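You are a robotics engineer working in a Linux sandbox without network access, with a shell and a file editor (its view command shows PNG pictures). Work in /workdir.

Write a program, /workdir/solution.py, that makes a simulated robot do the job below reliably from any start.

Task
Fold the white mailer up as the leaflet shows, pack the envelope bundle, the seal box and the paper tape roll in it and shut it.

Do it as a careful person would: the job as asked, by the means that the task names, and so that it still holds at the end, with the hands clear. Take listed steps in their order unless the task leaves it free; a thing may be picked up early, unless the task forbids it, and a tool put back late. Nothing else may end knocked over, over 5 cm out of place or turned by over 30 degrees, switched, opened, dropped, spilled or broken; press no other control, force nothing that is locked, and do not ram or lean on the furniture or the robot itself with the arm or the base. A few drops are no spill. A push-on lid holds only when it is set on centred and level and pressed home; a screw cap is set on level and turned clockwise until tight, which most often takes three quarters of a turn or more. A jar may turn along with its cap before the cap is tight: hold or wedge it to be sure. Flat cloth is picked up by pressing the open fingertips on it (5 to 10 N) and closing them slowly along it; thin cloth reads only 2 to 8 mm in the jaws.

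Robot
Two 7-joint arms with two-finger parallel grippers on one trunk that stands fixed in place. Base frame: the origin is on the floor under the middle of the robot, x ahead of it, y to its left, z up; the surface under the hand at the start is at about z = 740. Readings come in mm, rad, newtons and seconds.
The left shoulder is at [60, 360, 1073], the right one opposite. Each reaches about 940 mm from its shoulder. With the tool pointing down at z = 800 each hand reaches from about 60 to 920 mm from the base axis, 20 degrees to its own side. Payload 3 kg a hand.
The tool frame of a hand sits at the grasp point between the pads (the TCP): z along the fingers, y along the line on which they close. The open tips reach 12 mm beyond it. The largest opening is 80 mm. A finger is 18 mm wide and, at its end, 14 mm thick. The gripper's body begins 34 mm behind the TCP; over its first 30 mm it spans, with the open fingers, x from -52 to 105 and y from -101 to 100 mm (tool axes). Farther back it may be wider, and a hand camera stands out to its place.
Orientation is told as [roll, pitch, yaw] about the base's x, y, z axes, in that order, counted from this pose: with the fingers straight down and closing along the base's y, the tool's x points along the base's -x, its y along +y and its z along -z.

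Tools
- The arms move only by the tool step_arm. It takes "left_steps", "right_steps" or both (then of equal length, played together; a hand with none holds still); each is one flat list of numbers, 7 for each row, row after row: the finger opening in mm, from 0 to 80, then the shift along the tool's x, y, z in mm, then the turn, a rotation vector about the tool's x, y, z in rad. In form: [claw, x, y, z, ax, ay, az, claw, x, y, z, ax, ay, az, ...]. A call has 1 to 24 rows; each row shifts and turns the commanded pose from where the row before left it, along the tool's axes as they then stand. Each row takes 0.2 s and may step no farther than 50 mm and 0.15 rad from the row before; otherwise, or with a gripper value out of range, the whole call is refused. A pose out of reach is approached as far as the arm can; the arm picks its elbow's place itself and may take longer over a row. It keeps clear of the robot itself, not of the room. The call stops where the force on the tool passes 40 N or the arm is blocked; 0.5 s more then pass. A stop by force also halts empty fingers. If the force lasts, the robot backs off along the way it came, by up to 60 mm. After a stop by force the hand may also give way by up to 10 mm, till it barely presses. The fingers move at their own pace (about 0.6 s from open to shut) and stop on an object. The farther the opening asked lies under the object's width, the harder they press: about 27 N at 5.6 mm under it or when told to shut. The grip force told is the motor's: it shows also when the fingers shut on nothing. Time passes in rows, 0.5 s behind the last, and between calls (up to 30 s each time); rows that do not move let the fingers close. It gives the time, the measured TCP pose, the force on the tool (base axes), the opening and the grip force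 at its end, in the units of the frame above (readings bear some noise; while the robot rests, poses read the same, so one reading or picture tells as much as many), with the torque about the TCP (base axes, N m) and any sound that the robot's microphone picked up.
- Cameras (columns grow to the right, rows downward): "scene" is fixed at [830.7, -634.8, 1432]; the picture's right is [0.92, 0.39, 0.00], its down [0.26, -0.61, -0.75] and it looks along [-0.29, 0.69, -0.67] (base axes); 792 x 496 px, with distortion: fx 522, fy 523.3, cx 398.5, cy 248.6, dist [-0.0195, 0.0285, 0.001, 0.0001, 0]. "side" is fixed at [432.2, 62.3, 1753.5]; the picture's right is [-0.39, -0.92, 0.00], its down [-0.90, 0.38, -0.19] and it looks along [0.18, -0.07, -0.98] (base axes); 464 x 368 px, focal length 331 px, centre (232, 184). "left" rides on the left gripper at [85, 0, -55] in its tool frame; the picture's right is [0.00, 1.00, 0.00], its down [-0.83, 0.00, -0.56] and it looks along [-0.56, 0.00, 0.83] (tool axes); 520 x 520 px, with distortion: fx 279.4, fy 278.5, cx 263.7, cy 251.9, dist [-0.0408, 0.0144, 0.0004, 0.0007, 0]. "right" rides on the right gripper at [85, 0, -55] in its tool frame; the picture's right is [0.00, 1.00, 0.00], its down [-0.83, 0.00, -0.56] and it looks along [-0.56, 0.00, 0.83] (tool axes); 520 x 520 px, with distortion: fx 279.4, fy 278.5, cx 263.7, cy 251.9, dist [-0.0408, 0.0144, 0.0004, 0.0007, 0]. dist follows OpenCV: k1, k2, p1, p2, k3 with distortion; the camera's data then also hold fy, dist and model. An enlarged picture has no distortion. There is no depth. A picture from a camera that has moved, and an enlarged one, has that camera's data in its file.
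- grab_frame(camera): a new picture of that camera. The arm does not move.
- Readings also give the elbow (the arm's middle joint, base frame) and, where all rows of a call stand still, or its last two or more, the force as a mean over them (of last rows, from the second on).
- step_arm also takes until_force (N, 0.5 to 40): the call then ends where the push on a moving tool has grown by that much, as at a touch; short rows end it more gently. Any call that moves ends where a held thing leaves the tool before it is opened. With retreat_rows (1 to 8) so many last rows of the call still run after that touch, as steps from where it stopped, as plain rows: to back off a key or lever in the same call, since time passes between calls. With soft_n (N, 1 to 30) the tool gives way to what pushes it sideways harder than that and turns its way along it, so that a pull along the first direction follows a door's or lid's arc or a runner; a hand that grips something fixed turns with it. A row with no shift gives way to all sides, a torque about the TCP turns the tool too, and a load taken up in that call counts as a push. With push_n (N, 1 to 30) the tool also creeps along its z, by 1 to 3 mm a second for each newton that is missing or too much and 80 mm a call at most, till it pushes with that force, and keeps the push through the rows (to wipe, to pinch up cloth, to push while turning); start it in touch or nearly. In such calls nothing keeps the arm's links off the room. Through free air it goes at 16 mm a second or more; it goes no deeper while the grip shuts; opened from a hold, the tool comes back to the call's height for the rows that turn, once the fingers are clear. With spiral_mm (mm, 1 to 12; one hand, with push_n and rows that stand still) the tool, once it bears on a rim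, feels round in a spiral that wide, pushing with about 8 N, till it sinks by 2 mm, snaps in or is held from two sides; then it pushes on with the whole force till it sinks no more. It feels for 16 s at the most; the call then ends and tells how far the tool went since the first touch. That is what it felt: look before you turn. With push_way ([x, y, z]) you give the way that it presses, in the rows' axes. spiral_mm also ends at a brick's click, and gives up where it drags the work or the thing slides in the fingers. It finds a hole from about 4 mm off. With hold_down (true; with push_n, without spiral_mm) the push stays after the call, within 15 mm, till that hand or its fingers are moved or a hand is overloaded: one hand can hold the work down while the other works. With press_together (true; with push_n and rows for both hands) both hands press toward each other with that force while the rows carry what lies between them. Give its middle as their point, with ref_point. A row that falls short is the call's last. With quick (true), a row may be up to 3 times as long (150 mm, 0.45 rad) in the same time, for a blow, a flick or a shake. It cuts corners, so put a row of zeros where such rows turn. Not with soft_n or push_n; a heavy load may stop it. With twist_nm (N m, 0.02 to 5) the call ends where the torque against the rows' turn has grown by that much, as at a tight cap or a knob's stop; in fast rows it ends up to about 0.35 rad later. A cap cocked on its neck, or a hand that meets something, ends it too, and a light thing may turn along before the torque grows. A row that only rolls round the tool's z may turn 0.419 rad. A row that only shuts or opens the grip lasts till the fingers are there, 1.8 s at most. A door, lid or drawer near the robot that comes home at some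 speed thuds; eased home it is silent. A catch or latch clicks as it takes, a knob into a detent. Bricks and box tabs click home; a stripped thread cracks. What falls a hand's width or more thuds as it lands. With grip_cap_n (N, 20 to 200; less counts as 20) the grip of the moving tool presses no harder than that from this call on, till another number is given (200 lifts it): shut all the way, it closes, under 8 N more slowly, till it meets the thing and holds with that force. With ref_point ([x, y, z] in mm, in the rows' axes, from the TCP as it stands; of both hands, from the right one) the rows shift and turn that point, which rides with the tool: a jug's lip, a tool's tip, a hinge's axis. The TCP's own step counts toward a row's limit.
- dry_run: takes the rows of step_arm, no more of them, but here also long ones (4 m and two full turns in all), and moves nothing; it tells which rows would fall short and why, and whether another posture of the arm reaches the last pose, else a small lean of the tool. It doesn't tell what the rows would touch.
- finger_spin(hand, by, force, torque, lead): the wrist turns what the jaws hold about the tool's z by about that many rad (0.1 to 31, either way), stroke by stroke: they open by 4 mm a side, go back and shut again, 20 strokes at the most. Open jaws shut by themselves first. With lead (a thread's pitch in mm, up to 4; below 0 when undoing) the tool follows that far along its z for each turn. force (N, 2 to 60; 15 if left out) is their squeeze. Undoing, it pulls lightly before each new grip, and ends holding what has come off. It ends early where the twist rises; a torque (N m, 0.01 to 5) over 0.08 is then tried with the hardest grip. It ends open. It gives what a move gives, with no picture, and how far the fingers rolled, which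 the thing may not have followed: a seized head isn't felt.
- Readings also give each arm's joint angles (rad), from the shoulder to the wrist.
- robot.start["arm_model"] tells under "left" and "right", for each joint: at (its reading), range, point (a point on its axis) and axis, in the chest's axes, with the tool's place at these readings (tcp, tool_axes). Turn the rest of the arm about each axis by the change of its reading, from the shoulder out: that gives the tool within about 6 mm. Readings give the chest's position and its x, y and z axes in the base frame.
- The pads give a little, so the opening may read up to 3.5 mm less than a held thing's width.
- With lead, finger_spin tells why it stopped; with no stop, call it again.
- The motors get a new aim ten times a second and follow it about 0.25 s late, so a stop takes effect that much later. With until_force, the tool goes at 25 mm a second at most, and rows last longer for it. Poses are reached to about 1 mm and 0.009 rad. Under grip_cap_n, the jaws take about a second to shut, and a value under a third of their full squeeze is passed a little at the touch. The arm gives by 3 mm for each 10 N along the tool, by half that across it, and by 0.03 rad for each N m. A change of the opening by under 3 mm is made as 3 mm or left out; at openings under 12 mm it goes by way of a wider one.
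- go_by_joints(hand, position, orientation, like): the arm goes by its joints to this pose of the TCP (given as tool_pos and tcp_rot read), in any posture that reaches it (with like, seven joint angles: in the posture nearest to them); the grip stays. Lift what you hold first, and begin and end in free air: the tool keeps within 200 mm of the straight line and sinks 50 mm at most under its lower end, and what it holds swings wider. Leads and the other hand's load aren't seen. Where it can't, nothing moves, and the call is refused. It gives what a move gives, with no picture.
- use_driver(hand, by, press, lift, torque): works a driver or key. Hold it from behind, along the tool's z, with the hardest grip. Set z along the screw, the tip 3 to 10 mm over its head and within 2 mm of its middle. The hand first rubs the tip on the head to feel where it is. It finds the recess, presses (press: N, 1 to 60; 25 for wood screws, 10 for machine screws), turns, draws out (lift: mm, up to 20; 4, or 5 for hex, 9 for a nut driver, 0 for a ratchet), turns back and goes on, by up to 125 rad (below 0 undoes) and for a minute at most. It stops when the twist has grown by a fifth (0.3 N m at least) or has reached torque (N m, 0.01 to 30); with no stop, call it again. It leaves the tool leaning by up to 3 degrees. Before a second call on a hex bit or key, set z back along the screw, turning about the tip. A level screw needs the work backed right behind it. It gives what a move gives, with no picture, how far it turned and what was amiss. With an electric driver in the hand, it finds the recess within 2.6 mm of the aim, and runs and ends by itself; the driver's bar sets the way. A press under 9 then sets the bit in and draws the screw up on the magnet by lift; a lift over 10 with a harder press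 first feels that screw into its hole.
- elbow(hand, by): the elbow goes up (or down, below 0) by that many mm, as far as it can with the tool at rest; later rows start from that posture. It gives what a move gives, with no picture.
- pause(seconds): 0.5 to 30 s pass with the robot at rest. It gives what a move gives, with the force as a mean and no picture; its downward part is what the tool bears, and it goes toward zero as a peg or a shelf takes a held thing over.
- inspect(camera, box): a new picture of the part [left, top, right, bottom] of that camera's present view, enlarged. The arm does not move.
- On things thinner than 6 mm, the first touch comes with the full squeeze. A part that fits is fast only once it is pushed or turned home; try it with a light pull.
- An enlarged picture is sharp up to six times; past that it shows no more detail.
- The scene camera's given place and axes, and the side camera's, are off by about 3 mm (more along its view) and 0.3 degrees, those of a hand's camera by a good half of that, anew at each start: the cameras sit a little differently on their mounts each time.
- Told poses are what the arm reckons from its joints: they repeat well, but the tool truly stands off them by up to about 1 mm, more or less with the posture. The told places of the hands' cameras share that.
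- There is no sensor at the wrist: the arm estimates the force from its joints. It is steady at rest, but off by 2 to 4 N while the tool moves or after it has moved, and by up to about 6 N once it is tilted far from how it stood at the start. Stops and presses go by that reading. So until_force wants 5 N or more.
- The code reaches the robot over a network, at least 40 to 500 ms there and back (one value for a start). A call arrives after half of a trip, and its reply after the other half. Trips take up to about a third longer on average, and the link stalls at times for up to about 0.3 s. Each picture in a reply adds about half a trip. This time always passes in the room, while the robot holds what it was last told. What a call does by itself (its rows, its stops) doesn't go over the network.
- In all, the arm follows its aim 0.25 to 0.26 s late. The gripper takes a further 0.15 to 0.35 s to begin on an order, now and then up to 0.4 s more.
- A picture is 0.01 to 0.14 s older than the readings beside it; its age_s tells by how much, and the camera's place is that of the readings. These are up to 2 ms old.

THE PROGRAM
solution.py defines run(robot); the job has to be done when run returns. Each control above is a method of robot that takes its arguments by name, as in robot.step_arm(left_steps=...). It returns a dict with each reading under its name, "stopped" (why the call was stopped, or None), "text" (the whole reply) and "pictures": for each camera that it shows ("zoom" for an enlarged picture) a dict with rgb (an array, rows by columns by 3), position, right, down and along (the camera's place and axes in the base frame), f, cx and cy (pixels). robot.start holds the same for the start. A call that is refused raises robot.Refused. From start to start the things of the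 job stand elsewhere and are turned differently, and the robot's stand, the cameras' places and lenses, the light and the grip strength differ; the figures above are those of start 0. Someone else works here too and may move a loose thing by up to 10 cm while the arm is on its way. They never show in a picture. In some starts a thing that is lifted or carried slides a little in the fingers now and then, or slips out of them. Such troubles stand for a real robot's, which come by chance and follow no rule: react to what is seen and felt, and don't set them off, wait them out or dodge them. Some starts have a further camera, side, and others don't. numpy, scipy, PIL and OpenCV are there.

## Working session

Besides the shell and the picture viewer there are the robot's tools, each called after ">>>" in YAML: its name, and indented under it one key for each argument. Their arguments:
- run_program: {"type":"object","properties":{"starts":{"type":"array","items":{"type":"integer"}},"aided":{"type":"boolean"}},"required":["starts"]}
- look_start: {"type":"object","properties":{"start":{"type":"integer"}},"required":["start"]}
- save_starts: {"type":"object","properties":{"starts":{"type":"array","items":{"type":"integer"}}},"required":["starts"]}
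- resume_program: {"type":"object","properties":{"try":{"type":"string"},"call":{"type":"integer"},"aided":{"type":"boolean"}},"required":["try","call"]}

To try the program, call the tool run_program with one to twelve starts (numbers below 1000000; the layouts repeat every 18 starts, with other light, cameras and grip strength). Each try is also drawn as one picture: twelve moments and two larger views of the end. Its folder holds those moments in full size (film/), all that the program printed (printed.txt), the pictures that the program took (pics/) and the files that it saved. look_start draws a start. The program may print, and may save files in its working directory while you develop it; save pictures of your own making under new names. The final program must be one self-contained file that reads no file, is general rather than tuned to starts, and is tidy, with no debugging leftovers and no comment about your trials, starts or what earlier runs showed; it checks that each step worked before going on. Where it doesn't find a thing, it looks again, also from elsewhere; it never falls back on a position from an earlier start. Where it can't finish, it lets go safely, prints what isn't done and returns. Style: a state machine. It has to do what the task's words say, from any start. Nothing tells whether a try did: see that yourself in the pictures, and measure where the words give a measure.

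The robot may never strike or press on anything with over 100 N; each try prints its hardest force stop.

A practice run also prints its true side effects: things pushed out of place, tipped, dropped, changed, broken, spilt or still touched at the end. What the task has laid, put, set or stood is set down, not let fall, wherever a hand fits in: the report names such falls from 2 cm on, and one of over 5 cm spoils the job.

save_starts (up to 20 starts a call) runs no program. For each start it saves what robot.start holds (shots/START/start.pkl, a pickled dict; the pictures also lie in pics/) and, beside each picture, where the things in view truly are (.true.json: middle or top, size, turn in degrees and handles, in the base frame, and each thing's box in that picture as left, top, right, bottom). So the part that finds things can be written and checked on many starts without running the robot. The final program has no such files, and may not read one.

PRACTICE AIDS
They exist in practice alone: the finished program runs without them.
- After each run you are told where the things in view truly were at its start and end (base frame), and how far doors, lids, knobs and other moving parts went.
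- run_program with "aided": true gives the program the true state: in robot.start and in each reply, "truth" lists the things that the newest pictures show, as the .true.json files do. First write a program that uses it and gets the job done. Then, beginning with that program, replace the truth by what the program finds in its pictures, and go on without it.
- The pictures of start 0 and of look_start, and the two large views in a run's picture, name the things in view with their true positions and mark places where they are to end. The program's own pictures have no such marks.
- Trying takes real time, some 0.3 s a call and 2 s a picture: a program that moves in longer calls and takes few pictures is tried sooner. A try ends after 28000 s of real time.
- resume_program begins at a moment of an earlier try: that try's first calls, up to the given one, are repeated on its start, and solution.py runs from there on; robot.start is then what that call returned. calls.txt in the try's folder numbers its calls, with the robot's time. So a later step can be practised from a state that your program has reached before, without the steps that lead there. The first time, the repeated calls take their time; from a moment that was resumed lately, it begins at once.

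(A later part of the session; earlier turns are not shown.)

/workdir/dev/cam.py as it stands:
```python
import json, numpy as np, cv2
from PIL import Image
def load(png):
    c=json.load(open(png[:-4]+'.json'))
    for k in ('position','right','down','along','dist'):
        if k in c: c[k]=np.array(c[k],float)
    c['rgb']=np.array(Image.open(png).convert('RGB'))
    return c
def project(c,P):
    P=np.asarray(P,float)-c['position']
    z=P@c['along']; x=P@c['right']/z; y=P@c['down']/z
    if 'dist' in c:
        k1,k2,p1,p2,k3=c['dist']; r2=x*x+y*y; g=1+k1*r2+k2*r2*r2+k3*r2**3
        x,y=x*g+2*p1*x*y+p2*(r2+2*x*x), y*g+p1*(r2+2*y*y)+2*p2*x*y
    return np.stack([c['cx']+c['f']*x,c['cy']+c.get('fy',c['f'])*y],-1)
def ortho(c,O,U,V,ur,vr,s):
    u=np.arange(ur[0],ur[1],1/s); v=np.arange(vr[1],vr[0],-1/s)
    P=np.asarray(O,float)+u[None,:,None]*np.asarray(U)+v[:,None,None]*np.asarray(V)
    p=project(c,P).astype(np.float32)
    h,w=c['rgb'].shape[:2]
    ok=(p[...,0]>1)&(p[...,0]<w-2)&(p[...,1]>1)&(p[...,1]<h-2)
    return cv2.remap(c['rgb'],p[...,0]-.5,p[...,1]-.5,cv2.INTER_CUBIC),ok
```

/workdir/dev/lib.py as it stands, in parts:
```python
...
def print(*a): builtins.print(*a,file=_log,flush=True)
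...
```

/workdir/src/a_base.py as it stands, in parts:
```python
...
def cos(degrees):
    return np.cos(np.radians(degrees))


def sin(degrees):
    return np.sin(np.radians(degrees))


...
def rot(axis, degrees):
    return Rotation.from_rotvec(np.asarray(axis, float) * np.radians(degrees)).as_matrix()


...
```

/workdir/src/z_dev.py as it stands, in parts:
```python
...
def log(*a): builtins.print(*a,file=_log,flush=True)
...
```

>>> run_program:
  starts: [1,3,6,10,12,16]
  aided: true

```text
start 1: the program ran to its end; ended at 14 s after 12 calls; force stops 0; side effects: none; picture: runs/045_start1/film.png
truly, at the start (base frame, mm): white mailer middle [687.0, -92.0, 741.0], turned 114.0 degrees; envelope bundle middle [528.0, 138.0, 748.0], turned 48.0 degrees; white mailer inside top [684.0, -94.0, 743.0], turned 114.0 degrees; seal box middle [698.0, 150.0, 748.0], turned -8.0 degrees; paper tape roll middle [697.0, -407.0, 748.0], turned 1.0 degrees; white mailer right inner wall middle [612.0, 76.0, 741.0], turned to -0.0 degrees (shut 90.0, open 0.0); white mailer right wall top middle [626.0, 45.0, 741.0], turned to -0.0 degrees (shut 90.0, open 0.0); white mailer right outer wall middle [640.0, 13.0, 741.0], turned to -0.0 degrees (shut 90.0, open 0.0); white mailer right back ear middle [571.0, -32.0, 741.0], turned to 0.0 degrees (shut 90.0, open 0.0); white mailer tuck flap middle [466.0, -191.0, 741.0], turned to -0.0 degrees (shut 90.0, open 0.0); white mailer lid middle [537.0, -159.0, 741.0], turned to -0.0 degrees (shut 90.0, open 0.0); white mailer left lid wing middle [576.0, -246.0, 741.0], turned to 0.0 degrees (shut 90.0, open 0.0); white mailer right lid wing middle [498.0, -72.0, 741.0], turned to 0.0 degrees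 (shut 90.0, open 0.0); white mailer right front ear middle [720.0, 35.0, 741.0], turned to -0.0 degrees (shut 90.0, open 0.0); white mailer back wall middle [611.0, -126.0, 741.0], turned to -0.0 degrees (shut 90.0, open 0.0); white mailer left back ear middle [654.0, -219.0, 741.0], turned to 0.0 degrees (shut 90.0, open 0.0)
truly, at the end (base frame, mm): white mailer middle [687.0, -92.0, 741.0], turned 114.0 degrees; envelope bundle middle [528.0, 138.0, 748.0], turned 48.0 degrees; white mailer inside top [684.0, -94.0, 743.0], turned 114.0 degrees; seal box middle [698.0, 150.0, 748.0], turned -8.0 degrees; paper tape roll middle [697.0, -407.0, 748.0], turned 1.0 degrees; white mailer right wall top middle [626.0, 45.0, 741.0], turned to -0.0 degrees (shut 90.0, open 0.0); white mailer right front ear middle [720.0, 35.0, 741.0], turned to -0.0 degrees (shut 90.0, open 0.0); white mailer right outer wall middle [640.0, 13.0, 741.0], turned to -0.0 degrees (shut 90.0, open 0.0); white mailer right inner wall middle [612.0, 76.0, 741.0], turned to -0.0 degrees (shut 90.0, open 0.0); white mailer left back ear middle [654.0, -219.0, 741.0], turned to 0.0 degrees (shut 90.0, open 0.0); white mailer left inner wall middle [762.0, -260.0, 741.0], turned to -0.0 degrees (shut 90.0, open 0.0); white mailer left wall top middle [748.0, -229.0, 741.0], turned to -0.0 degrees (shut 90.0, open 0.0); white mailer left lid wing middle [576.0, -246.0, 741.0], turned to 0.0 degrees (shut 90.0, open 0.0); white mailer left outer wall middle [734.0, -197.0, 741.0], turned to -0.0 degrees (shut 90.0, open 0.0); white mailer right back ear middle [571.0, -32.0, 741.0], turned to 0.0 degrees (shut 90.0, open 0.0); white mailer front wall middle [763.0, -59.0, 741.0], turned to 0.0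 degrees (shut 90.0, open 0.0)
truly, parts that move: white mailer right inner wall turns from 90 (shut) to 0 (open) degrees: -0 at the start, -0 to -0 on the way, -0 at the end; white mailer right wall top turns from 90 (shut) to 0 (open) degrees: -0 at the start, -0 to -0 on the way, -0 at the end; white mailer right outer wall turns from 90 (shut) to 0 (open) degrees: -0 at the start, -0 to -0 on the way, -0 at the end; white mailer right back ear turns from 90 (shut) to 0 (open) degrees: 0 at the start, 0 to 0 on the way, 0 at the end; white mailer tuck flap turns from 90 (shut) to 0 (open) degrees: -0 at the start, -0 to -0 on the way, -0 at the end; white mailer lid turns from 90 (shut) to 0 (open) degrees: -0 at the start, -0 to -0 on the way, -0 at the end; white mailer left lid wing turns from 90 (shut) to 0 (open) degrees: 0 at the start, 0 to 0 on the way, 0 at the end; white mailer right lid wing turns from 90 (shut) to 0 (open) degrees: 0 at the start, 0 to 0 on the way, 0 at the end

start 3: the program ran to its end; ended at 21 s after 12 calls; force stops 0; side effects: none; picture: runs/045_start3/film.png
truly, at the start (base frame, mm): white mailer middle [667.0, -82.0, 741.0], turned 77.0 degrees; envelope bundle middle [720.0, 292.0, 748.0], turned 150.0 degrees; white mailer inside top [663.0, -81.0, 743.0], turned 77.0 degrees; seal box middle [467.0, 148.0, 748.0], turned 116.0 degrees; paper tape roll middle [523.0, -330.0, 748.0], turned 87.0 degrees; white mailer left lid wing middle [486.0, -139.0, 741.0], turned to 0.0 degrees (shut 90.0, open 0.0); white mailer right inner wall middle [707.0, 97.0, 741.0], turned to -0.0 degrees (shut 90.0, open 0.0); white mailer left back ear middle [565.0, -165.0, 741.0], turned to 0.0 degrees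 (shut 90.0, open 0.0); white mailer right wall top middle [700.0, 64.0, 741.0], turned to -0.0 degrees (shut 90.0, open 0.0); white mailer right back ear middle [610.0, 36.0, 741.0], turned to 0.0 degrees (shut 90.0, open 0.0); white mailer left inner wall middle [627.0, -262.0, 741.0], turned to -0.0 degrees (shut 90.0, open 0.0); white mailer left wall top middle [634.0, -229.0, 741.0], turned to -0.0 degrees (shut 90.0, open 0.0); white mailer right outer wall middle [692.0, 30.0, 741.0], turned to -0.0 degrees (shut 90.0, open 0.0); white mailer right lid wing middle [528.0, 46.0, 741.0], turned to 0.0 degrees (shut 90.0, open 0.0); white mailer left outer wall middle [642.0, -195.0, 741.0], turned to -0.0 degrees (shut 90.0, open 0.0); white mailer lid middle [507.0, -46.0, 741.0], turned to -0.0 degrees (shut 90.0, open 0.0)
truly, at the end (base frame, mm): white mailer middle [667.0, -82.0, 741.0], turned 77.0 degrees; envelope bundle middle [720.0, 292.0, 748.0], turned 150.0 degrees; white mailer inside top [663.0, -81.0, 743.0], turned 77.0 degrees; seal box middle [467.0, 148.0, 748.0], turned 116.0 degrees; paper tape roll middle [523.0, -330.0, 748.0], turned 87.0 degrees; white mailer left wall top middle [634.0, -229.0, 741.0], turned to -0.0 degrees (shut 90.0, open 0.0); white mailer left inner wall middle [627.0, -262.0, 741.0], turned to -0.0 degrees (shut 90.0, open 0.0); white mailer left outer wall middle [642.0, -195.0, 741.0], turned to -0.0 degrees (shut 90.0, open 0.0); white mailer right inner wall middle [707.0, 97.0, 741.0], turned to -0.0 degrees (shut 90.0, open 0.0); white mailer right wall top middle [700.0, 64.0, 741.0], turned to -0.0 degrees (shut 90.0, open 0.0); white mailer right back ear middle [610.0, 36.0, 741.0], turned to 0.0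 degrees (shut 90.0, open 0.0); white mailer right outer wall middle [692.0, 30.0, 741.0], turned to -0.0 degrees (shut 90.0, open 0.0); white mailer left front ear middle [724.0, -200.0, 741.0], turned to -0.0 degrees (shut 90.0, open 0.0); white mailer left back ear middle [565.0, -165.0, 741.0], turned to 0.0 degrees (shut 90.0, open 0.0); white mailer right lid wing middle [528.0, 46.0, 741.0], turned to 0.0 degrees (shut 90.0, open 0.0); white mailer right front ear middle [769.0, 0.0, 741.0], turned to -0.0 degrees (shut 90.0, open 0.0)
truly, parts that move: white mailer left lid wing turns from 90 (shut) to 0 (open) degrees: 0 at the start, 0 to 0 on the way, 0 at the end; white mailer right inner wall turns from 90 (shut) to 0 (open) degrees: -0 at the start, -0 to -0 on the way, -0 at the end; white mailer left back ear turns from 90 (shut) to 0 (open) degrees: 0 at the start, 0 to 0 on the way, 0 at the end; white mailer right wall top turns from 90 (shut) to 0 (open) degrees: -0 at the start, -0 to -0 on the way, -0 at the end; white mailer right back ear turns from 90 (shut) to 0 (open) degrees: 0 at the start, 0 to 0 on the way, 0 at the end; white mailer left inner wall turns from 90 (shut) to 0 (open) degrees: -0 at the start, -0 to -0 on the way, -0 at the end; white mailer left wall top turns from 90 (shut) to 0 (open) degrees: -0 at the start, -0 to -0 on the way, -0 at the end; white mailer right outer wall turns from 90 (shut) to 0 (open) degrees: -0 at the start, -0 to -0 on the way, -0 at the end

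start 6: the program ran to its end; ended at 15 s after 12 calls; force stops 0; side effects: none; picture: runs/045_start6/film.png
truly, at the start (base frame, mm): white mailer middle [650.0, -115.0, 741.0], turned -36.0 degrees; envelope bundle middle [696.0, 249.0, 748.0], turned 21.0 degrees; white mailer inside top [653.0, -112.0, 743.0], turned -36.0 degrees; seal box middle [488.0, 214.0, 748.0], turned 63.0 degrees; paper tape roll middle [545.0, -273.0, 748.0], turned -51.0 degrees; white mailer right front ear middle [686.0, -242.0, 741.0], turned to -0.0 degrees (shut 90.0, open 0.0); white mailer front wall middle [602.0, -182.0, 741.0], turned to 0.0 degrees (shut 90.0, open 0.0); white mailer right outer wall middle [744.0, -183.0, 741.0], turned to -0.0 degrees (shut 90.0, open 0.0); white mailer right wall top middle [772.0, -203.0, 741.0], turned to -0.0 degrees (shut 90.0, open 0.0); gusset envelope left flap middle [600.0, -380.0, 741.0], turned to -0.0 degrees (shut 90.0, open 0.0); white mailer right inner wall middle [799.0, -223.0, 741.0], turned to -0.0 degrees (shut 90.0, open 0.0); white mailer left front ear middle [520.0, -121.0, 741.0], turned to -0.0 degrees (shut 90.0, open 0.0); gusset envelope left gusset middle [600.0, -410.0, 741.0], turned to -0.0 degrees (shut 90.0, open 0.0); white mailer right back ear middle [781.0, -110.0, 741.0], turned to 0.0 degrees (shut 90.0, open 0.0); white mailer back wall middle [699.0, -48.0, 741.0], turned to -0.0 degrees (shut 90.0, open 0.0); white mailer left outer wall middle [557.0, -48.0, 741.0], turned to -0.0 degrees (shut 90.0, open 0.0)
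truly, at the end (base frame, mm): white mailer middle [650.0, -115.0, 741.0], turned -36.0 degrees; envelope bundle middle [696.0, 249.0, 748.0], turned 21.0 degrees; white mailer inside top [653.0, -112.0, 743.0], turned -36.0 degrees; seal box middle [488.0, 214.0, 748.0], turned 63.0 degrees; paper tape roll middle [545.0, -273.0, 748.0], turned -51.0 degrees; white mailer right front ear middle [686.0, -242.0, 741.0], turned to -0.0 degrees (shut 90.0, open 0.0); white mailer right outer wall middle [744.0, -183.0, 741.0], turned to -0.0 degrees (shut 90.0, open 0.0); white mailer right wall top middle [772.0, -203.0, 741.0], turned to -0.0 degrees (shut 90.0, open 0.0); white mailer left lid wing middle [670.0, 73.0, 741.0], turned to 0.0 degrees (shut 90.0, open 0.0); white mailer tuck flap middle [792.0, 81.0, 741.0], turned to -0.0 degrees (shut 90.0, open 0.0); white mailer right inner wall middle [799.0, -223.0, 741.0], turned to -0.0 degrees (shut 90.0, open 0.0); white mailer lid middle [747.0, 18.0, 741.0], turned to -0.0 degrees (shut 90.0, open 0.0); white mailer front wall middle [602.0, -182.0, 741.0], turned to 0.0 degrees (shut 90.0, open 0.0); white mailer right back ear middle [781.0, -110.0, 741.0], turned to 0.0 degrees (shut 90.0, open 0.0); white mailer left back ear middle [615.0, 11.0, 741.0], turned to 0.0 degrees (shut 90.0, open 0.0); white mailer back wall middle [699.0, -48.0, 741.0], turned to -0.0 degrees (shut 90.0, open 0.0)
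truly, parts that move: white mailer right front ear turns from 90 (shut) to 0 (open) degrees: -0 at the start, -0 to -0 on the way, -0 at the end; white mailer front wall turns from 90 (shut) to 0 (open) degrees: 0 at the start, 0 to 0 on the way, 0 at the end; white mailer right outer wall turns from 90 (shut) to 0 (open) degrees: -0 at the start, -0 to -0 on the way, -0 at the end; white mailer right wall top turns from 90 (shut) to 0 (open) degrees: -0 at the start, -0 to -0 on the way, -0 at the end; gusset envelope left flap turns from 90 (shut) to 0 (open) degrees: -0 at the start, -0 to -0 on the way, -0 at the end; white mailer right inner wall turns from 90 (shut) to 0 (open) degrees: -0 at the start, -0 to -0 on the way, -0 at the end; white mailer left front ear turns from 90 (shut) to 0 (open) degrees: -0 at the start, -0 to -0 on the way, -0 at the end; gusset envelope left gusset turns from 90 (shut) to 0 (open) degrees: -0 at the start, -0 to -0 on the way, -0 at the end

start 10: the program ran to its end; ended at 15 s after 12 calls; force stops 0; side effects: none; picture: runs/045_start10/film.png
truly, at the start (base frame, mm): white mailer middle [476.0, -180.0, 741.0], turned -27.0 degrees; envelope bundle middle [484.0, 163.0, 748.0], turned 63.0 degrees; white mailer inside top [478.0, -176.0, 743.0], turned -27.0 degrees; seal box middle [642.0, 130.0, 748.0], turned 74.0 degrees; paper tape roll middle [463.0, -386.0, 748.0], turned 41.0 degrees; white mailer right front ear middle [530.0, -299.0, 741.0], turned to -0.0 degrees (shut 90.0, open 0.0); gusset envelope left flap middle [550.0, -480.0, 741.0], turned to -0.0 degrees (shut 90.0, open 0.0); gusset envelope left gusset middle [550.0, -510.0, 741.0], turned to -0.0 degrees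 (shut 90.0, open 0.0); white mailer front wall middle [438.0, -253.0, 741.0], turned to 0.0 degrees (shut 90.0, open 0.0); white mailer right outer wall middle [578.0, -233.0, 741.0], turned to -0.0 degrees (shut 90.0, open 0.0); white mailer right wall top middle [609.0, -249.0, 741.0], turned to -0.0 degrees (shut 90.0, open 0.0); white mailer right inner wall middle [639.0, -264.0, 741.0], turned to -0.0 degrees (shut 90.0, open 0.0); gusset envelope bottom gusset middle [481.0, -600.0, 741.0], turned to 0.0 degrees (shut 90.0, open 0.0); gusset envelope bottom flap middle [433.0, -600.0, 741.0], turned to 0.0 degrees (shut 90.0, open 0.0); gusset envelope middle [550.0, -600.0, 741.0], turned -90.0 degrees; white mailer tuck flap middle [587.0, 35.0, 741.0], turned to -0.0 degrees (shut 90.0, open 0.0)
truly, at the end (base frame, mm): white mailer middle [476.0, -180.0, 741.0], turned -27.0 degrees; envelope bundle middle [484.0, 163.0, 748.0], turned 63.0 degrees; white mailer inside top [478.0, -176.0, 743.0], turned -27.0 degrees; seal box middle [642.0, 130.0, 748.0], turned 74.0 degrees; paper tape roll middle [463.0, -386.0, 748.0], turned 41.0 degrees; white mailer right front ear middle [530.0, -299.0, 741.0], turned to -0.0 degrees (shut 90.0, open 0.0); white mailer tuck flap middle [587.0, 35.0, 741.0], turned to -0.0 degrees (shut 90.0, open 0.0); white mailer right outer wall middle [578.0, -233.0, 741.0], turned to -0.0 degrees (shut 90.0, open 0.0); white mailer lid middle [552.0, -34.0, 741.0], turned to -0.0 degrees (shut 90.0, open 0.0); white mailer left lid wing middle [467.0, 10.0, 741.0], turned to 0.0 degrees (shut 90.0, open 0.0); white mailer right wall top middle [609.0, -249.0, 741.0], turned to -0.0 degrees (shut 90.0, open 0.0); white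 mailer right inner wall middle [639.0, -264.0, 741.0], turned to -0.0 degrees (shut 90.0, open 0.0); white mailer front wall middle [438.0, -253.0, 741.0], turned to 0.0 degrees (shut 90.0, open 0.0); white mailer back wall middle [514.0, -106.0, 741.0], turned to -0.0 degrees (shut 90.0, open 0.0); white mailer right lid wing middle [636.0, -78.0, 741.0], turned to 0.0 degrees (shut 90.0, open 0.0); white mailer right back ear middle [605.0, -155.0, 741.0], turned to 0.0 degrees (shut 90.0, open 0.0)
truly, parts that move: white mailer right front ear turns from 90 (shut) to 0 (open) degrees: -0 at the start, -0 to -0 on the way, -0 at the end; gusset envelope left flap turns from 90 (shut) to 0 (open) degrees: -0 at the start, -0 to -0 on the way, -0 at the end; gusset envelope left gusset turns from 90 (shut) to 0 (open) degrees: -0 at the start, -0 to -0 on the way, -0 at the end; white mailer front wall turns from 90 (shut) to 0 (open) degrees: 0 at the start, 0 to 0 on the way, 0 at the end; white mailer right outer wall turns from 90 (shut) to 0 (open) degrees: -0 at the start, -0 to -0 on the way, -0 at the end; white mailer right wall top turns from 90 (shut) to 0 (open) degrees: -0 at the start, -0 to -0 on the way, -0 at the end; white mailer right inner wall turns from 90 (shut) to 0 (open) degrees: -0 at the start, -0 to -0 on the way, -0 at the end; gusset envelope bottom gusset turns from 90 (shut) to 0 (open) degrees: 0 at the start, 0 to 0 on the way, 0 at the end

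start 12: the program ran to its end; ended at 15 s after 12 calls; force stops 0; side effects: none; picture: runs/045_start12/film.png
truly, at the start (base frame, mm): white mailer middle [567.0, 32.0, 741.0], turned -128.0 degrees; envelope bundle middle [595.0, 348.0, 748.0], turned -17.0 degrees; white mailer inside top [570.0, 30.0, 743.0], turned -128.0 degrees; seal box middle [820.0, 283.0, 748.0], turned -111.0 degrees; paper tape roll middle [651.0, -276.0, 748.0], turned -28.0 degrees; white mailer right back ear middle [569.0, -99.0, 741.0], turned to 0.0 degrees (shut 90.0, open 0.0); white mailer right lid wing middle [639.0, -144.0, 741.0], turned to 0.0 degrees (shut 90.0, open 0.0); white mailer right wall top middle [476.0, -86.0, 741.0], turned to -0.0 degrees (shut 90.0, open 0.0); white mailer right outer wall middle [497.0, -59.0, 741.0], turned to -0.0 degrees (shut 90.0, open 0.0); white mailer right inner wall middle [455.0, -113.0, 741.0], turned to -0.0 degrees (shut 90.0, open 0.0); white mailer left front ear middle [566.0, 163.0, 741.0], turned to -0.0 degrees (shut 90.0, open 0.0); white mailer lid middle [697.0, -69.0, 741.0], turned to -0.0 degrees (shut 90.0, open 0.0); white mailer back wall middle [633.0, -19.0, 741.0], turned to -0.0 degrees (shut 90.0, open 0.0); white mailer tuck flap middle [759.0, -116.0, 741.0], turned to -0.0 degrees (shut 90.0, open 0.0); white mailer front wall middle [502.0, 83.0, 741.0], turned to 0.0 degrees (shut 90.0, open 0.0); white mailer left wall top middle [659.0, 151.0, 741.0], turned to -0.0 degrees (shut 90.0, open 0.0)
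truly, at the end (base frame, mm): white mailer middle [567.0, 32.0, 741.0], turned -128.0 degrees; envelope bundle middle [595.0, 348.0, 748.0], turned -17.0 degrees; white mailer inside top [570.0, 30.0, 743.0], turned -128.0 degrees; seal box middle [820.0, 283.0, 748.0], turned -111.0 degrees; paper tape roll middle [651.0, -276.0, 748.0], turned -28.0 degrees; white mailer left wall top middle [659.0, 151.0, 741.0], turned to -0.0 degrees (shut 90.0, open 0.0); white mailer left inner wall middle [680.0, 177.0, 741.0], turned to -0.0 degrees (shut 90.0, open 0.0); white mailer right lid wing middle [639.0, -144.0, 741.0], turned to 0.0 degrees (shut 90.0, open 0.0); white mailer left outer wall middle [638.0, 123.0, 741.0], turned to -0.0 degrees (shut 90.0, open 0.0); white mailer left front ear middle [566.0, 163.0, 741.0], turned to -0.0 degrees (shut 90.0, open 0.0); white mailer left back ear middle [695.0, 63.0, 741.0], turned to 0.0 degrees (shut 90.0, open 0.0); white mailer right back ear middle [569.0, -99.0, 741.0], turned to 0.0 degrees (shut 90.0, open 0.0); white mailer lid middle [697.0, -69.0, 741.0], turned to -0.0 degrees (shut 90.0, open 0.0); white mailer tuck flap middle [759.0, -116.0, 741.0], turned to -0.0 degrees (shut 90.0, open 0.0); white mailer back wall middle [633.0, -19.0, 741.0], turned to -0.0 degrees (shut 90.0, open 0.0); white mailer front wall middle [502.0, 83.0, 741.0], turned to 0.0 degrees (shut 90.0, open 0.0)
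truly, parts that move: white mailer right back ear turns from 90 (shut) to 0 (open) degrees: 0 at the start, 0 to 0 on the way, 0 at the end; white mailer right lid wing turns from 90 (shut) to 0 (open) degrees: 0 at the start, 0 to 0 on the way, 0 at the end; white mailer right wall top turns from 90 (shut) to 0 (open) degrees: -0 at the start, -0 to -0 on the way, -0 at the end; white mailer right outer wall turns from 90 (shut) to 0 (open) degrees: -0 at the start, -0 to -0 on the way, -0 at the end; white mailer right inner wall turns from 90 (shut) to 0 (open) degrees: -0 at the start, -0 to -0 on the way, -0 at the end; white mailer left front ear turns from 90 (shut) to 0 (open) degrees: -0 at the start, -0 to -0 on the way, -0 at the end; white mailer lid turns from 90 (shut) to 0 (open) degrees: -0 at the start, -0 to -0 on the way, -0 at the end; white mailer back wall turns from 90 (shut) to 0 (open) degrees: -0 at the start, -0 to -0 on the way, -0 at the end

start 16: the program ran to its end; ended at 15 s after 12 calls; force stops 0; side effects: none; picture: runs/045_start16/film.png
truly, at the start (base frame, mm): white mailer middle [487.0, -138.0, 741.0], turned -109.0 degrees; envelope bundle middle [412.0, 116.0, 748.0], turned 177.0 degrees; white mailer inside top [490.0, -139.0, 743.0], turned -109.0 degrees; seal box middle [730.0, 36.0, 748.0], turned 51.0 degrees; paper tape roll middle [500.0, -406.0, 748.0], turned -107.0 degrees; white mailer right back ear middle [531.0, -261.0, 741.0], turned to 0.0 degrees (shut 90.0, open 0.0); white mailer right inner wall middle [428.0, -312.0, 741.0], turned to -0.0 degrees (shut 90.0, open 0.0); white mailer right lid wing middle [612.0, -280.0, 741.0], turned to 0.0 degrees (shut 90.0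, open 0.0); white mailer right wall top middle [439.0, -280.0, 741.0], turned to -0.0 degrees (shut 90.0, open 0.0); white mailer right outer wall middle [450.0, -247.0, 741.0], turned to -0.0 degrees (shut 90.0, open 0.0); white mailer left inner wall middle [546.0, 36.0, 741.0], turned to -0.0 degrees (shut 90.0, open 0.0); white mailer back wall middle [565.0, -164.0, 741.0], turned to -0.0 degrees (shut 90.0, open 0.0); gusset envelope left flap middle [550.0, -530.0, 741.0], turned to -0.0 degrees (shut 90.0, open 0.0); white mailer lid middle [642.0, -190.0, 741.0], turned to -0.0 degrees (shut 90.0, open 0.0); white mailer right front ear middle [377.0, -209.0, 741.0], turned to -0.0 degrees (shut 90.0, open 0.0); white mailer left wall top middle [535.0, 4.0, 741.0], turned to -0.0 degrees (shut 90.0, open 0.0)
truly, at the end (base frame, mm): white mailer middle [487.0, -138.0, 741.0], turned -109.0 degrees; envelope bundle middle [412.0, 116.0, 748.0], turned 177.0 degrees; white mailer inside top [490.0, -139.0, 743.0], turned -109.0 degrees; seal box middle [730.0, 36.0, 748.0], turned 51.0 degrees; paper tape roll middle [500.0, -406.0, 748.0], turned -107.0 degrees; white mailer left inner wall middle [546.0, 36.0, 741.0], turned to -0.0 degrees (shut 90.0, open 0.0); white mailer left wall top middle [535.0, 4.0, 741.0], turned to -0.0 degrees (shut 90.0, open 0.0); white mailer right lid wing middle [612.0, -280.0, 741.0], turned to 0.0 degrees (shut 90.0, open 0.0); white mailer left outer wall middle [524.0, -29.0, 741.0], turned to -0.0 degrees (shut 90.0, open 0.0); white mailer left back ear middle [597.0, -67.0, 741.0], turned to 0.0 degrees (shut 90.0, open 0.0); white mailer right back ear middle [531.0, -261.0, 741.0], turned to 0.0 degrees (shut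 90.0, open 0.0); white mailer left lid wing middle [673.0, -100.0, 741.0], turned to 0.0 degrees (shut 90.0, open 0.0); white mailer left front ear middle [442.0, -14.0, 741.0], turned to -0.0 degrees (shut 90.0, open 0.0); white mailer lid middle [642.0, -190.0, 741.0], turned to -0.0 degrees (shut 90.0, open 0.0); white mailer right wall top middle [439.0, -280.0, 741.0], turned to -0.0 degrees (shut 90.0, open 0.0); white mailer right inner wall middle [428.0, -312.0, 741.0], turned to -0.0 degrees (shut 90.0, open 0.0)
truly, parts that move: white mailer right back ear turns from 90 (shut) to 0 (open) degrees: 0 at the start, 0 to 0 on the way, 0 at the end; white mailer right inner wall turns from 90 (shut) to 0 (open) degrees: -0 at the start, -0 to -0 on the way, -0 at the end; white mailer right lid wing turns from 90 (shut) to 0 (open) degrees: 0 at the start, 0 to 0 on the way, 0 at the end; white mailer right wall top turns from 90 (shut) to 0 (open) degrees: -0 at the start, -0 to -0 on the way, -0 at the end; white mailer right outer wall turns from 90 (shut) to 0 (open) degrees: -0 at the start, -0 to -0 on the way, -0 at the end; white mailer left inner wall turns from 90 (shut) to 0 (open) degrees: -0 at the start, -0 to -0 on the way, -0 at the end; white mailer back wall turns from 90 (shut) to 0 (open) degrees: -0 at the start, -0 to -0 on the way, -0 at the end; gusset envelope left flap turns from 90 (shut) to 0 (open) degrees: -0 at the start, -0 to -0 on the way, -0 at the end
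```

```bash
cd /workdir; ls runs | tail -7; cat runs/04[5-9]*/log.txt runs/050*/log.txt | cut -c1-170
```

```text
044_start0
045_start1
045_start10
045_start12
045_start16
045_start3
045_start6
[1] 3s  L[ 440  190 1120]F[ 0  0 -1]o80 R[ 440 -260 1120]F[ 0  1 -1]o80 | ([687.0, -92.0, 741.0], 114.0, 0)   
[2] 3s  L[ 440  190 1120]F[ 0  0 -1]o80 R[ 440 -260 1120]F[ 0  1 -1]o80 | ([687.0, -92.0, 741.0], 114.0, 0)   
[5] 8s  L[ 632   13 1049]F[-2  0  1]o80 R[ 631 -246 1049]F[-1 -1  0]o80 | ([687.0, -92.0, 741.0], 114.0, 0)   
[6] 8s  L[ 632   13 1050]F[-2 -1  1]o80 R[ 632 -246 1050]F[ 0  0 -1]o80 | ([687.0, -92.0, 741.0], 114.0, 0)   
[9] 13s  L[ 672   53 1050]F[-1 -1 -1]o80 R[ 672 -286 1050]F[ 0  0 -1]o80 | ([687.0, -92.0, 741.0], 114.0, 0)   
[10] 14s  L[ 672   53 1050]F[ 0 -1 -1]o80 R[ 672 -286 1050]F[-1  0 -1]o80 | ([687.0, -92.0, 741.0], 114.0, 0)   
[1] 3s  L[ 440  190 1120]F[ 2  0 -1]o80 R[ 440 -260 1120]F[-1 -2  2]o80 | ([476.0, -180.0, 741.0], -27.0, 0)   
[2] 4s  L[ 440  190 1120]F[ 2  0 -2]o80 R[ 440 -260 1120]F[-1 -2  2]o80 | ([476.0, -180.0, 741.0], -27.0, 0)   
[5] 9s  L[ 503    3 1050]F[ 0  2 -1]o80 R[ 504 -256 1050]F[ 0 -1  2]o80 | ([476.0, -180.0, 741.0], -27.0, 0)   
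[6] 9s  L[ 503    4 1049]F[ 0  1 -1]o80 R[ 503 -257 1050]F[0 0 2]o80 | ([476.0, -180.0, 741.0], -27.0, 0)   
[9] 14s  L[ 544   43 1051]F[0 1 1]o80 R[ 543 -296 1050]F[-1  1 -1]o80 | ([476.0, -180.0, 741.0], -27.0, 0)   
[10] 14s  L[ 544   44 1049]F[1 0 0]o80 R[ 543 -297 1050]F[0 1 0]o80 | ([476.0, -180.0, 741.0], -27.0, 0)   
[1] 3s  L[ 440  190 1120]F[-1  2  0]o80 R[ 440 -260 1120]F[ 0  2 -1]o80 | ([567.0, 32.0, 741.0], -128.0, 0)   
[2] 4s  L[ 440  190 1120]F[-1  2  0]o80 R[ 440 -260 1120]F[ 0  2 -1]o80 | ([567.0, 32.0, 741.0], -128.0, 0)   
[5] 8s  L[ 614  125 1050]F[0 3 0]o80 R[ 614 -135 1050]F[-2  1  1]o80 | ([567.0, 32.0, 741.0], -128.0, 0)   
[6] 9s  L[ 614  125 1051]F[1 2 0]o80 R[ 614 -135 1050]F[-2  1  1]o80 | ([567.0, 32.0, 741.0], -128.0, 0)   
[9] 13s  L[ 655  165 1050]F[-1  2  1]o80 R[ 654 -175 1050]F[-2  2  0]o80 | ([567.0, 32.0, 741.0], -128.0, 0)   
[10] 14s  L[ 654  165 1050]F[0 2 0]o80 R[ 654 -175 1050]F[-3  2  0]o80 | ([567.0, 32.0, 741.0], -128.0, 0)   
[1] 3s  L[ 439  190 1119]F[-1  0  0]o80 R[ 440 -260 1120]F[0 1 0]o80 | ([487.0, -138.0, 741.0], -109.0, 0)   
[2] 4s  L[ 440  190 1121]F[-2 -1  1]o80 R[ 440 -260 1120]F[0 0 1]o80 | ([487.0, -138.0, 741.0], -109.0, 0)   
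[5] 9s  L[ 543  -28 1051]F[-1  0  4]o80 R[ 544 -286 1050]F[ 0 -2  2]o80 | ([487.0, -138.0, 741.0], -109.0, 0)   
[6] 10s  L[ 544  -28 1050]F[0 0 3]o80 R[ 544 -288 1050]F[0 0 0]o80 | ([487.0, -138.0, 741.0], -109.0, 0)   
[9] 14s  L[ 584   12 1050]F[-1  0  2]o80 R[ 584 -327 1050]F[-1  1  0]o80 | ([487.0, -138.0, 741.0], -109.0, 0)   
[10] 15s  L[ 584   12 1050]F[-1  0  2]o80 R[ 584 -328 1051]F[-1  1  1]o80 | ([487.0, -138.0, 741.0], -109.0, 0)   
[1] 4s  L[ 439  190 1120]F[-1  0 -1]o80 R[ 440 -260 1120]F[ 1  0 -2]o80 | ([667.0, -82.0, 741.0], 77.0, 0)   
[2] 5s  L[ 439  190 1120]F[-1  0 -1]o80 R[ 440 -260 1120]F[ 1  0 -2]o80 | ([667.0, -82.0, 741.0], 77.0, 0)   
[5] 11s  L[ 609   61 1050]F[ 0 -1 -1]o80 R[ 608 -199 1051]F[ 0  0 -2]o80 | ([667.0, -82.0, 741.0], 77.0, 0)   
[6] 12s  L[ 609   61 1050]F[0 0 0]o80 R[ 608 -199 1050]F[ 0  1 -1]o80 | ([667.0, -82.0, 741.0], 77.0, 0)   
[9] 18s  L[ 649  102 1050]F[-2 -1  0]o80 R[ 648 -238 1049]F[ 1 -1  2]o80 | ([667.0, -82.0, 741.0], 77.0, 0)   
[10] 19s  L[ 649  101 1050]F[-2 -1  0]o80 R[ 649 -238 1050]F[ 2 -1  1]o80 | ([667.0, -82.0, 741.0], 77.0, 0)   
[1] 3s  L[ 440  190 1120]F[-1  2  0]o80 R[ 440 -261 1120]F[0 0 3]o80 | ([650.0, -115.0, 741.0], -36.0, 0)   
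[2] 4s  L[ 440  189 1120]F[-1  2  0]o80 R[ 439 -260 1120]F[0 0 3]o80 | ([650.0, -115.0, 741.0], -36.0, 0)   
[5] 9s  L[ 685   63 1050]F[-1  1 -1]o80 R[ 685 -196 1050]F[-1 -1  2]o80 | ([650.0, -115.0, 741.0], -36.0, 0)   
[6] 10s  L[ 686   63 1051]F[-1  1 -1]o80 R[ 685 -197 1050]F[-1  0  1]o80 | ([650.0, -115.0, 741.0], -36.0, 0)   
[9] 14s  L[ 725  103 1051]F[0 0 1]o80 R[ 726 -237 1050]F[-2 -2  1]o80 | ([650.0, -115.0, 741.0], -36.0, 0)   
[10] 15s  L[ 726  104 1050]F[-1  1  1]o80 R[ 726 -236 1050]F[-3 -1  1]o80 | ([650.0, -115.0, 741.0], -36.0, 0)   cat: 'runs/050*/log.txt': No such file or directory
```

```bash
cd /workdir && sed -i 's/ls -d \/workdir\/runs\/\* | tail -1/ls -dt \/workdir\/runs\/* | head -1/' dev/L dev/S && python3 - <<'EOF'
import pickle,numpy as np
from PIL import Image
rows=[]
for s in (12,10):
    d=pickle.load(open(f'runs/045_start{s}/survey.pkl','rb'))
    ims=[x[2]['rgb'] for x in d]
    rows+= [np.hstack(ims[0::2]),np.hstack(ims[1::2])]
Image.fromarray(np.vstack(rows)).resize((1350,1800),Image.LANCZOS).save('pics/m.png')
EOF
```

```text
(no output)
```

View /workdir/pics/m.png

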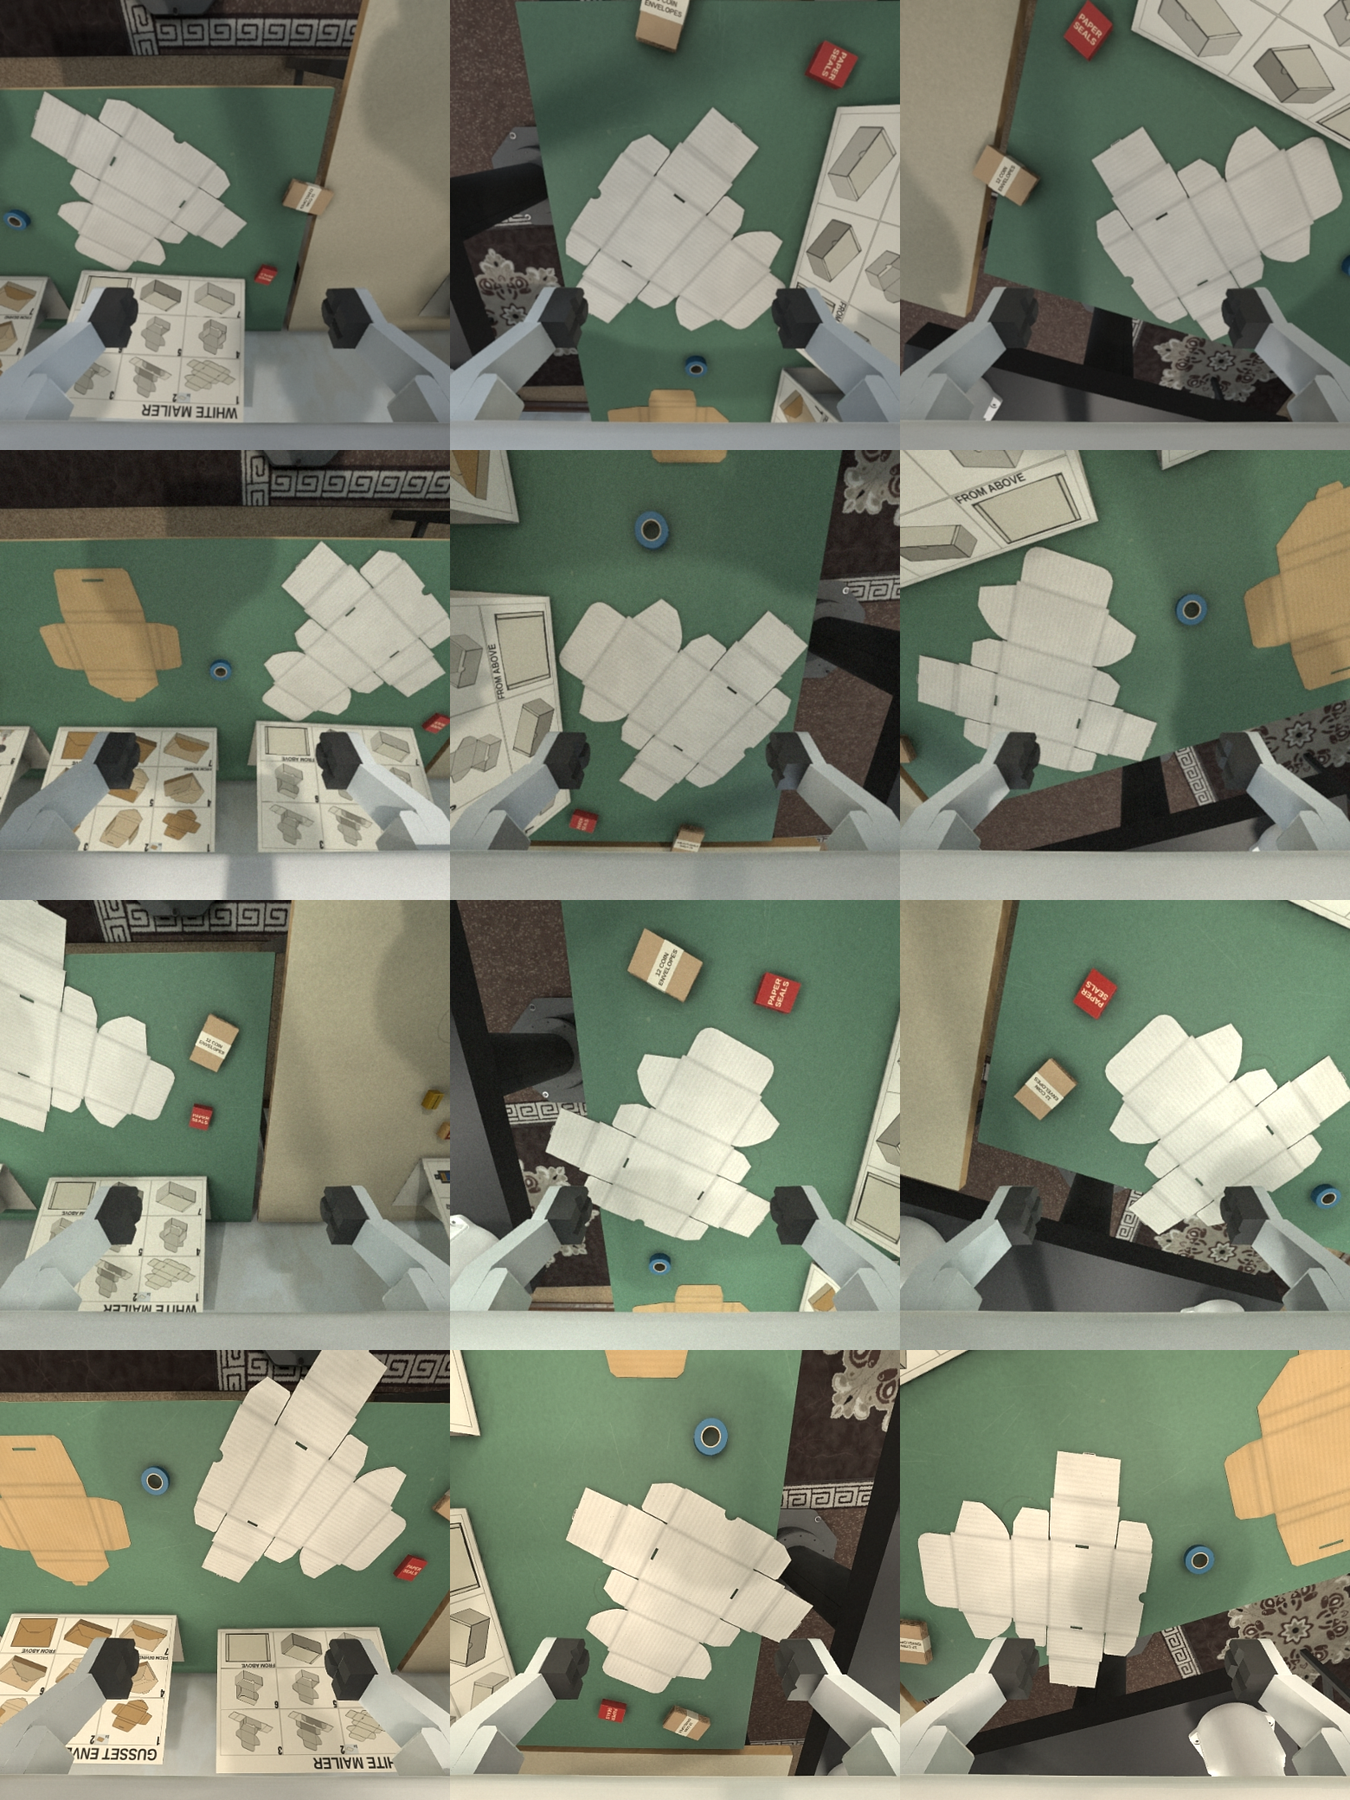

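```bash
cd /workdir && cat > dev/v1.py <<'EOF'
import sys,pickle,glob; sys.path.insert(0,'dev')
from cam import *; from geo import rot
np.set_printoptions(precision=2,suppress=True,linewidth=200)
def col(c,P):
    p=project(c,P).round().astype(int); ok=(p>0).all(1)&(p<330+np.array([189,0])).all(1)
    return np.median(c['rgb'][p[ok,1],p[ok,0]],0) if ok.sum()>3 else None
g=np.array([(a,b,0) for a in np.linspace(-1,1,7) for b in np.linspace(-1,1,7)])
for s in range(18):
    d=pickle.load(open(f'shots/{s}/start.pkl','rb')); T={}
    for f in glob.glob(f'shots/{s}/pics/*.true.json'):
        dd=json.load(open(f))
        for t in (dd if isinstance(dd,list) else dd['things']): T[t['name']]=t
    for h in('left','right'):
        c=d['pictures'][h]; im=c['rgb'][:330].reshape(-1,3).astype(float); m=(im[:,1]>1.15*im[:,0])&(im[:,1]>im[:,2]); tab=np.median(im[m],0)
        out=f'{s:2d} {h[0]} tab{tab.astype(int)} '
        for n,name,P in(('w','white mailer',g*(60,40,0)),('br','envelope bundle',g*(8,20,0)+(32,0,8)),('band','envelope bundle',g*(2,22,0)+(12,0,8)),('red','seal box',g*(23,17,0)+(0,0,8)),('blue','paper tape roll',np.array([(18*np.cos(t),18*np.sin(t),8) for t in range(20)]))):
            t=T[name]; v=col(c,P@rot((0,0,1),t['yaw']).T+t['centre'])
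            if v is not None:
                l=np.log((v+6)/(tab+6)); out+=f'{n}({l[0]-l[1]:.2f},{l[2]-l[1]:.2f},{l[1]:.2f}) '
        if h=='left':
            v=col(c,g*(40,30,0)+(600,520,740))
            if v is not None: l=np.log((v+6)/(tab+6)); out+=f'beige({l[0]-l[1]:.2f},{l[2]-l[1]:.2f},{l[1]:.2f})'
        print(out)
print(T['envelope bundle'],T['seal box'])
EOF
python3 dev/v1.py
```

```text
 0 l tab[ 90 114  95] w(0.26,0.12,0.65) br(0.04,0.02,-0.08) band(0.29,0.07,0.40) red(0.39,0.03,-0.62) beige(0.30,0.04,0.41)
 0 r tab[ 87 117 101] w(0.26,0.13,0.57) blue(-0.13,0.33,0.02) 
 1 l tab[ 83 113  97] w(0.28,0.11,0.68) br(0.03,-0.01,-0.17) band(0.37,0.01,0.38) red(1.01,0.08,-0.41) 
 1 r tab[ 90 121 103] w(0.25,0.11,0.59) red(0.78,0.03,-0.28) blue(-0.19,0.34,0.06) 
 2 l tab[ 82 114  98] w(0.28,0.12,0.59) br(0.05,0.02,-0.06) band(0.34,0.04,0.49) red(1.09,0.11,-0.51) beige(0.30,0.03,0.36)
 2 r tab[108 144 125] w(0.26,0.11,0.54) red(0.69,0.00,-0.15) blue(-0.16,0.33,-0.03) 
 3 l tab[ 83 114  96] w(0.27,0.11,0.63) br(0.36,-0.02,-0.06) band(0.36,0.05,0.32) beige(0.30,0.02,0.42)
 3 r tab[ 83 109  91] w(0.27,0.12,0.63) blue(-0.10,0.34,0.01) 
 4 l tab[ 79 106  91] w(0.27,0.11,0.59) br(0.04,-0.01,-0.18) band(0.39,0.04,0.34) red(0.93,0.03,-0.41) beige(0.30,0.02,0.45)
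 4 r tab[ 88 117  98] w(0.28,0.14,0.59) blue(-0.17,0.39,-0.02) 
 5 l tab[71 98 83] w(0.28,0.12,0.61) br(0.04,0.01,-0.14) band(0.41,0.00,0.25) red(1.02,0.06,-0.41) beige(0.31,0.03,0.43)
 5 r tab[ 88 117  96] w(0.28,0.13,0.58) red(0.94,0.06,-0.38) blue(-0.12,0.38,-0.02) 
 6 l tab[124 158 129] w(0.23,0.19,0.46) br(-0.00,-0.01,-0.01) band(0.36,0.08,0.30) red(0.96,0.03,-0.49) beige(0.24,0.03,0.46)
 6 r tab[ 95 123  98] w(0.26,0.14,0.59) blue(-0.14,0.39,-0.17) 
 7 l tab[ 75 103  93] w(0.28,0.12,0.58) br(0.04,-0.01,-0.31) band(0.33,0.03,0.50) red(0.98,0.04,-0.35) beige(0.32,0.02,0.45)
 7 r tab[ 76 103  95] w(0.26,0.11,0.60) blue(-0.15,0.38,-0.10) 
 8 l tab[ 97 129 106] w(0.26,0.12,0.58) br(0.20,0.01,-0.36) band(0.40,-0.03,0.25) red(0.85,0.04,-0.27) beige(0.30,0.02,0.37)
 8 r tab[102 133 109] w(0.25,0.12,0.55) blue(-0.18,0.35,-0.01) 
 9 l tab[70 97 83] w(0.28,0.11,0.72) br(0.03,-0.00,-0.17) band(0.38,-0.04,0.34) red(0.90,0.06,-0.40) beige(0.30,0.03,0.39)
 9 r tab[ 88 121 104] w(0.26,0.12,0.57) red(0.79,0.03,-0.44) blue(-0.10,0.33,0.01) 
10 l tab[ 97 127 101] w(0.26,0.12,0.62) br(0.02,-0.00,-0.33) band(0.28,0.07,0.55) red(1.04,0.04,-0.50) 
10 r tab[103 128  98] w(0.27,0.12,0.49) blue(-0.10,0.37,-0.02) 
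11 l tab[ 78 108  93] w(0.29,0.12,0.63) br(0.03,0.00,-0.04) band(0.41,-0.00,0.31) red(0.94,0.05,-0.34) beige(0.32,0.02,0.46)
11 r tab[ 90 121 105] w(0.28,0.13,0.62) red(0.83,0.05,-0.23) blue(-0.19,0.39,-0.21) 
12 l tab[65 86 70] w(0.28,0.13,0.63) br(0.05,0.01,-0.23) band(0.33,0.03,0.42) red(0.94,0.04,-0.33) beige(0.31,0.03,0.41)
12 r tab[73 96 77] w(0.26,0.12,0.69) blue(-0.15,0.36,-0.01) 
13 l tab[ 87 110  87] w(0.27,0.12,0.61) red(0.81,0.10,-0.18) beige(0.30,0.04,0.26)
13 r tab[ 94 122  97] w(0.26,0.14,0.56) red(0.33,0.00,-0.43) blue(-0.16,0.37,0.01) 
14 l tab[ 95 121  99] w(0.28,0.13,0.60) br(0.03,0.01,-0.19) band(0.36,0.04,0.38) red(1.07,0.12,-0.55) 
14 r tab[ 95 130 110] w(0.28,0.13,0.53) red(0.76,0.04,-0.20) blue(-0.17,0.36,0.01) 
15 l tab[ 82 110  99] w(0.27,0.10,0.67) br(0.02,-0.00,-0.04) band(0.30,0.05,0.43) red(0.97,0.03,-0.51) beige(0.30,0.02,0.46)
15 r tab[ 87 121 108] w(0.28,0.11,0.61) blue(-0.06,0.34,0.02) 
16 l tab[ 97 129 110] w(0.27,0.12,0.56) red(0.99,0.03,-0.44) 
16 r tab[ 91 118  97] w(0.27,0.14,0.47) red(0.93,0.07,-0.40) blue(-0.09,0.37,-0.06) 
17 l tab[ 85 115  97] w(0.27,0.11,0.63) br(0.05,0.00,-0.18) band(0.37,-0.04,0.30) red(1.01,0.07,-0.45) beige(0.30,0.03,0.39)
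17 r tab[ 94 128 108] w(0.26,0.13,0.52) blue(-0.17,0.38,0.04) 
{'name': 'envelope bundle', 'centre': [470.0, 266.0, 748.0], 'size': [56.0, 87.0, 17.0], 'yaw': -104.0, 'tilt': 0, 'foot_top_z': [740.0, 757.0], 'box': [215, 27, 278, 125]} {'name': 'seal box', 'centre': [652.0, 338.0, 748.0], 'size': [40.0, 52.0, 16.0], 'yaw': 103.0, 'tilt': 0, 'foot_top_z': [740.0, 756.0], 'box': [281, 199, 314, 237]}
```

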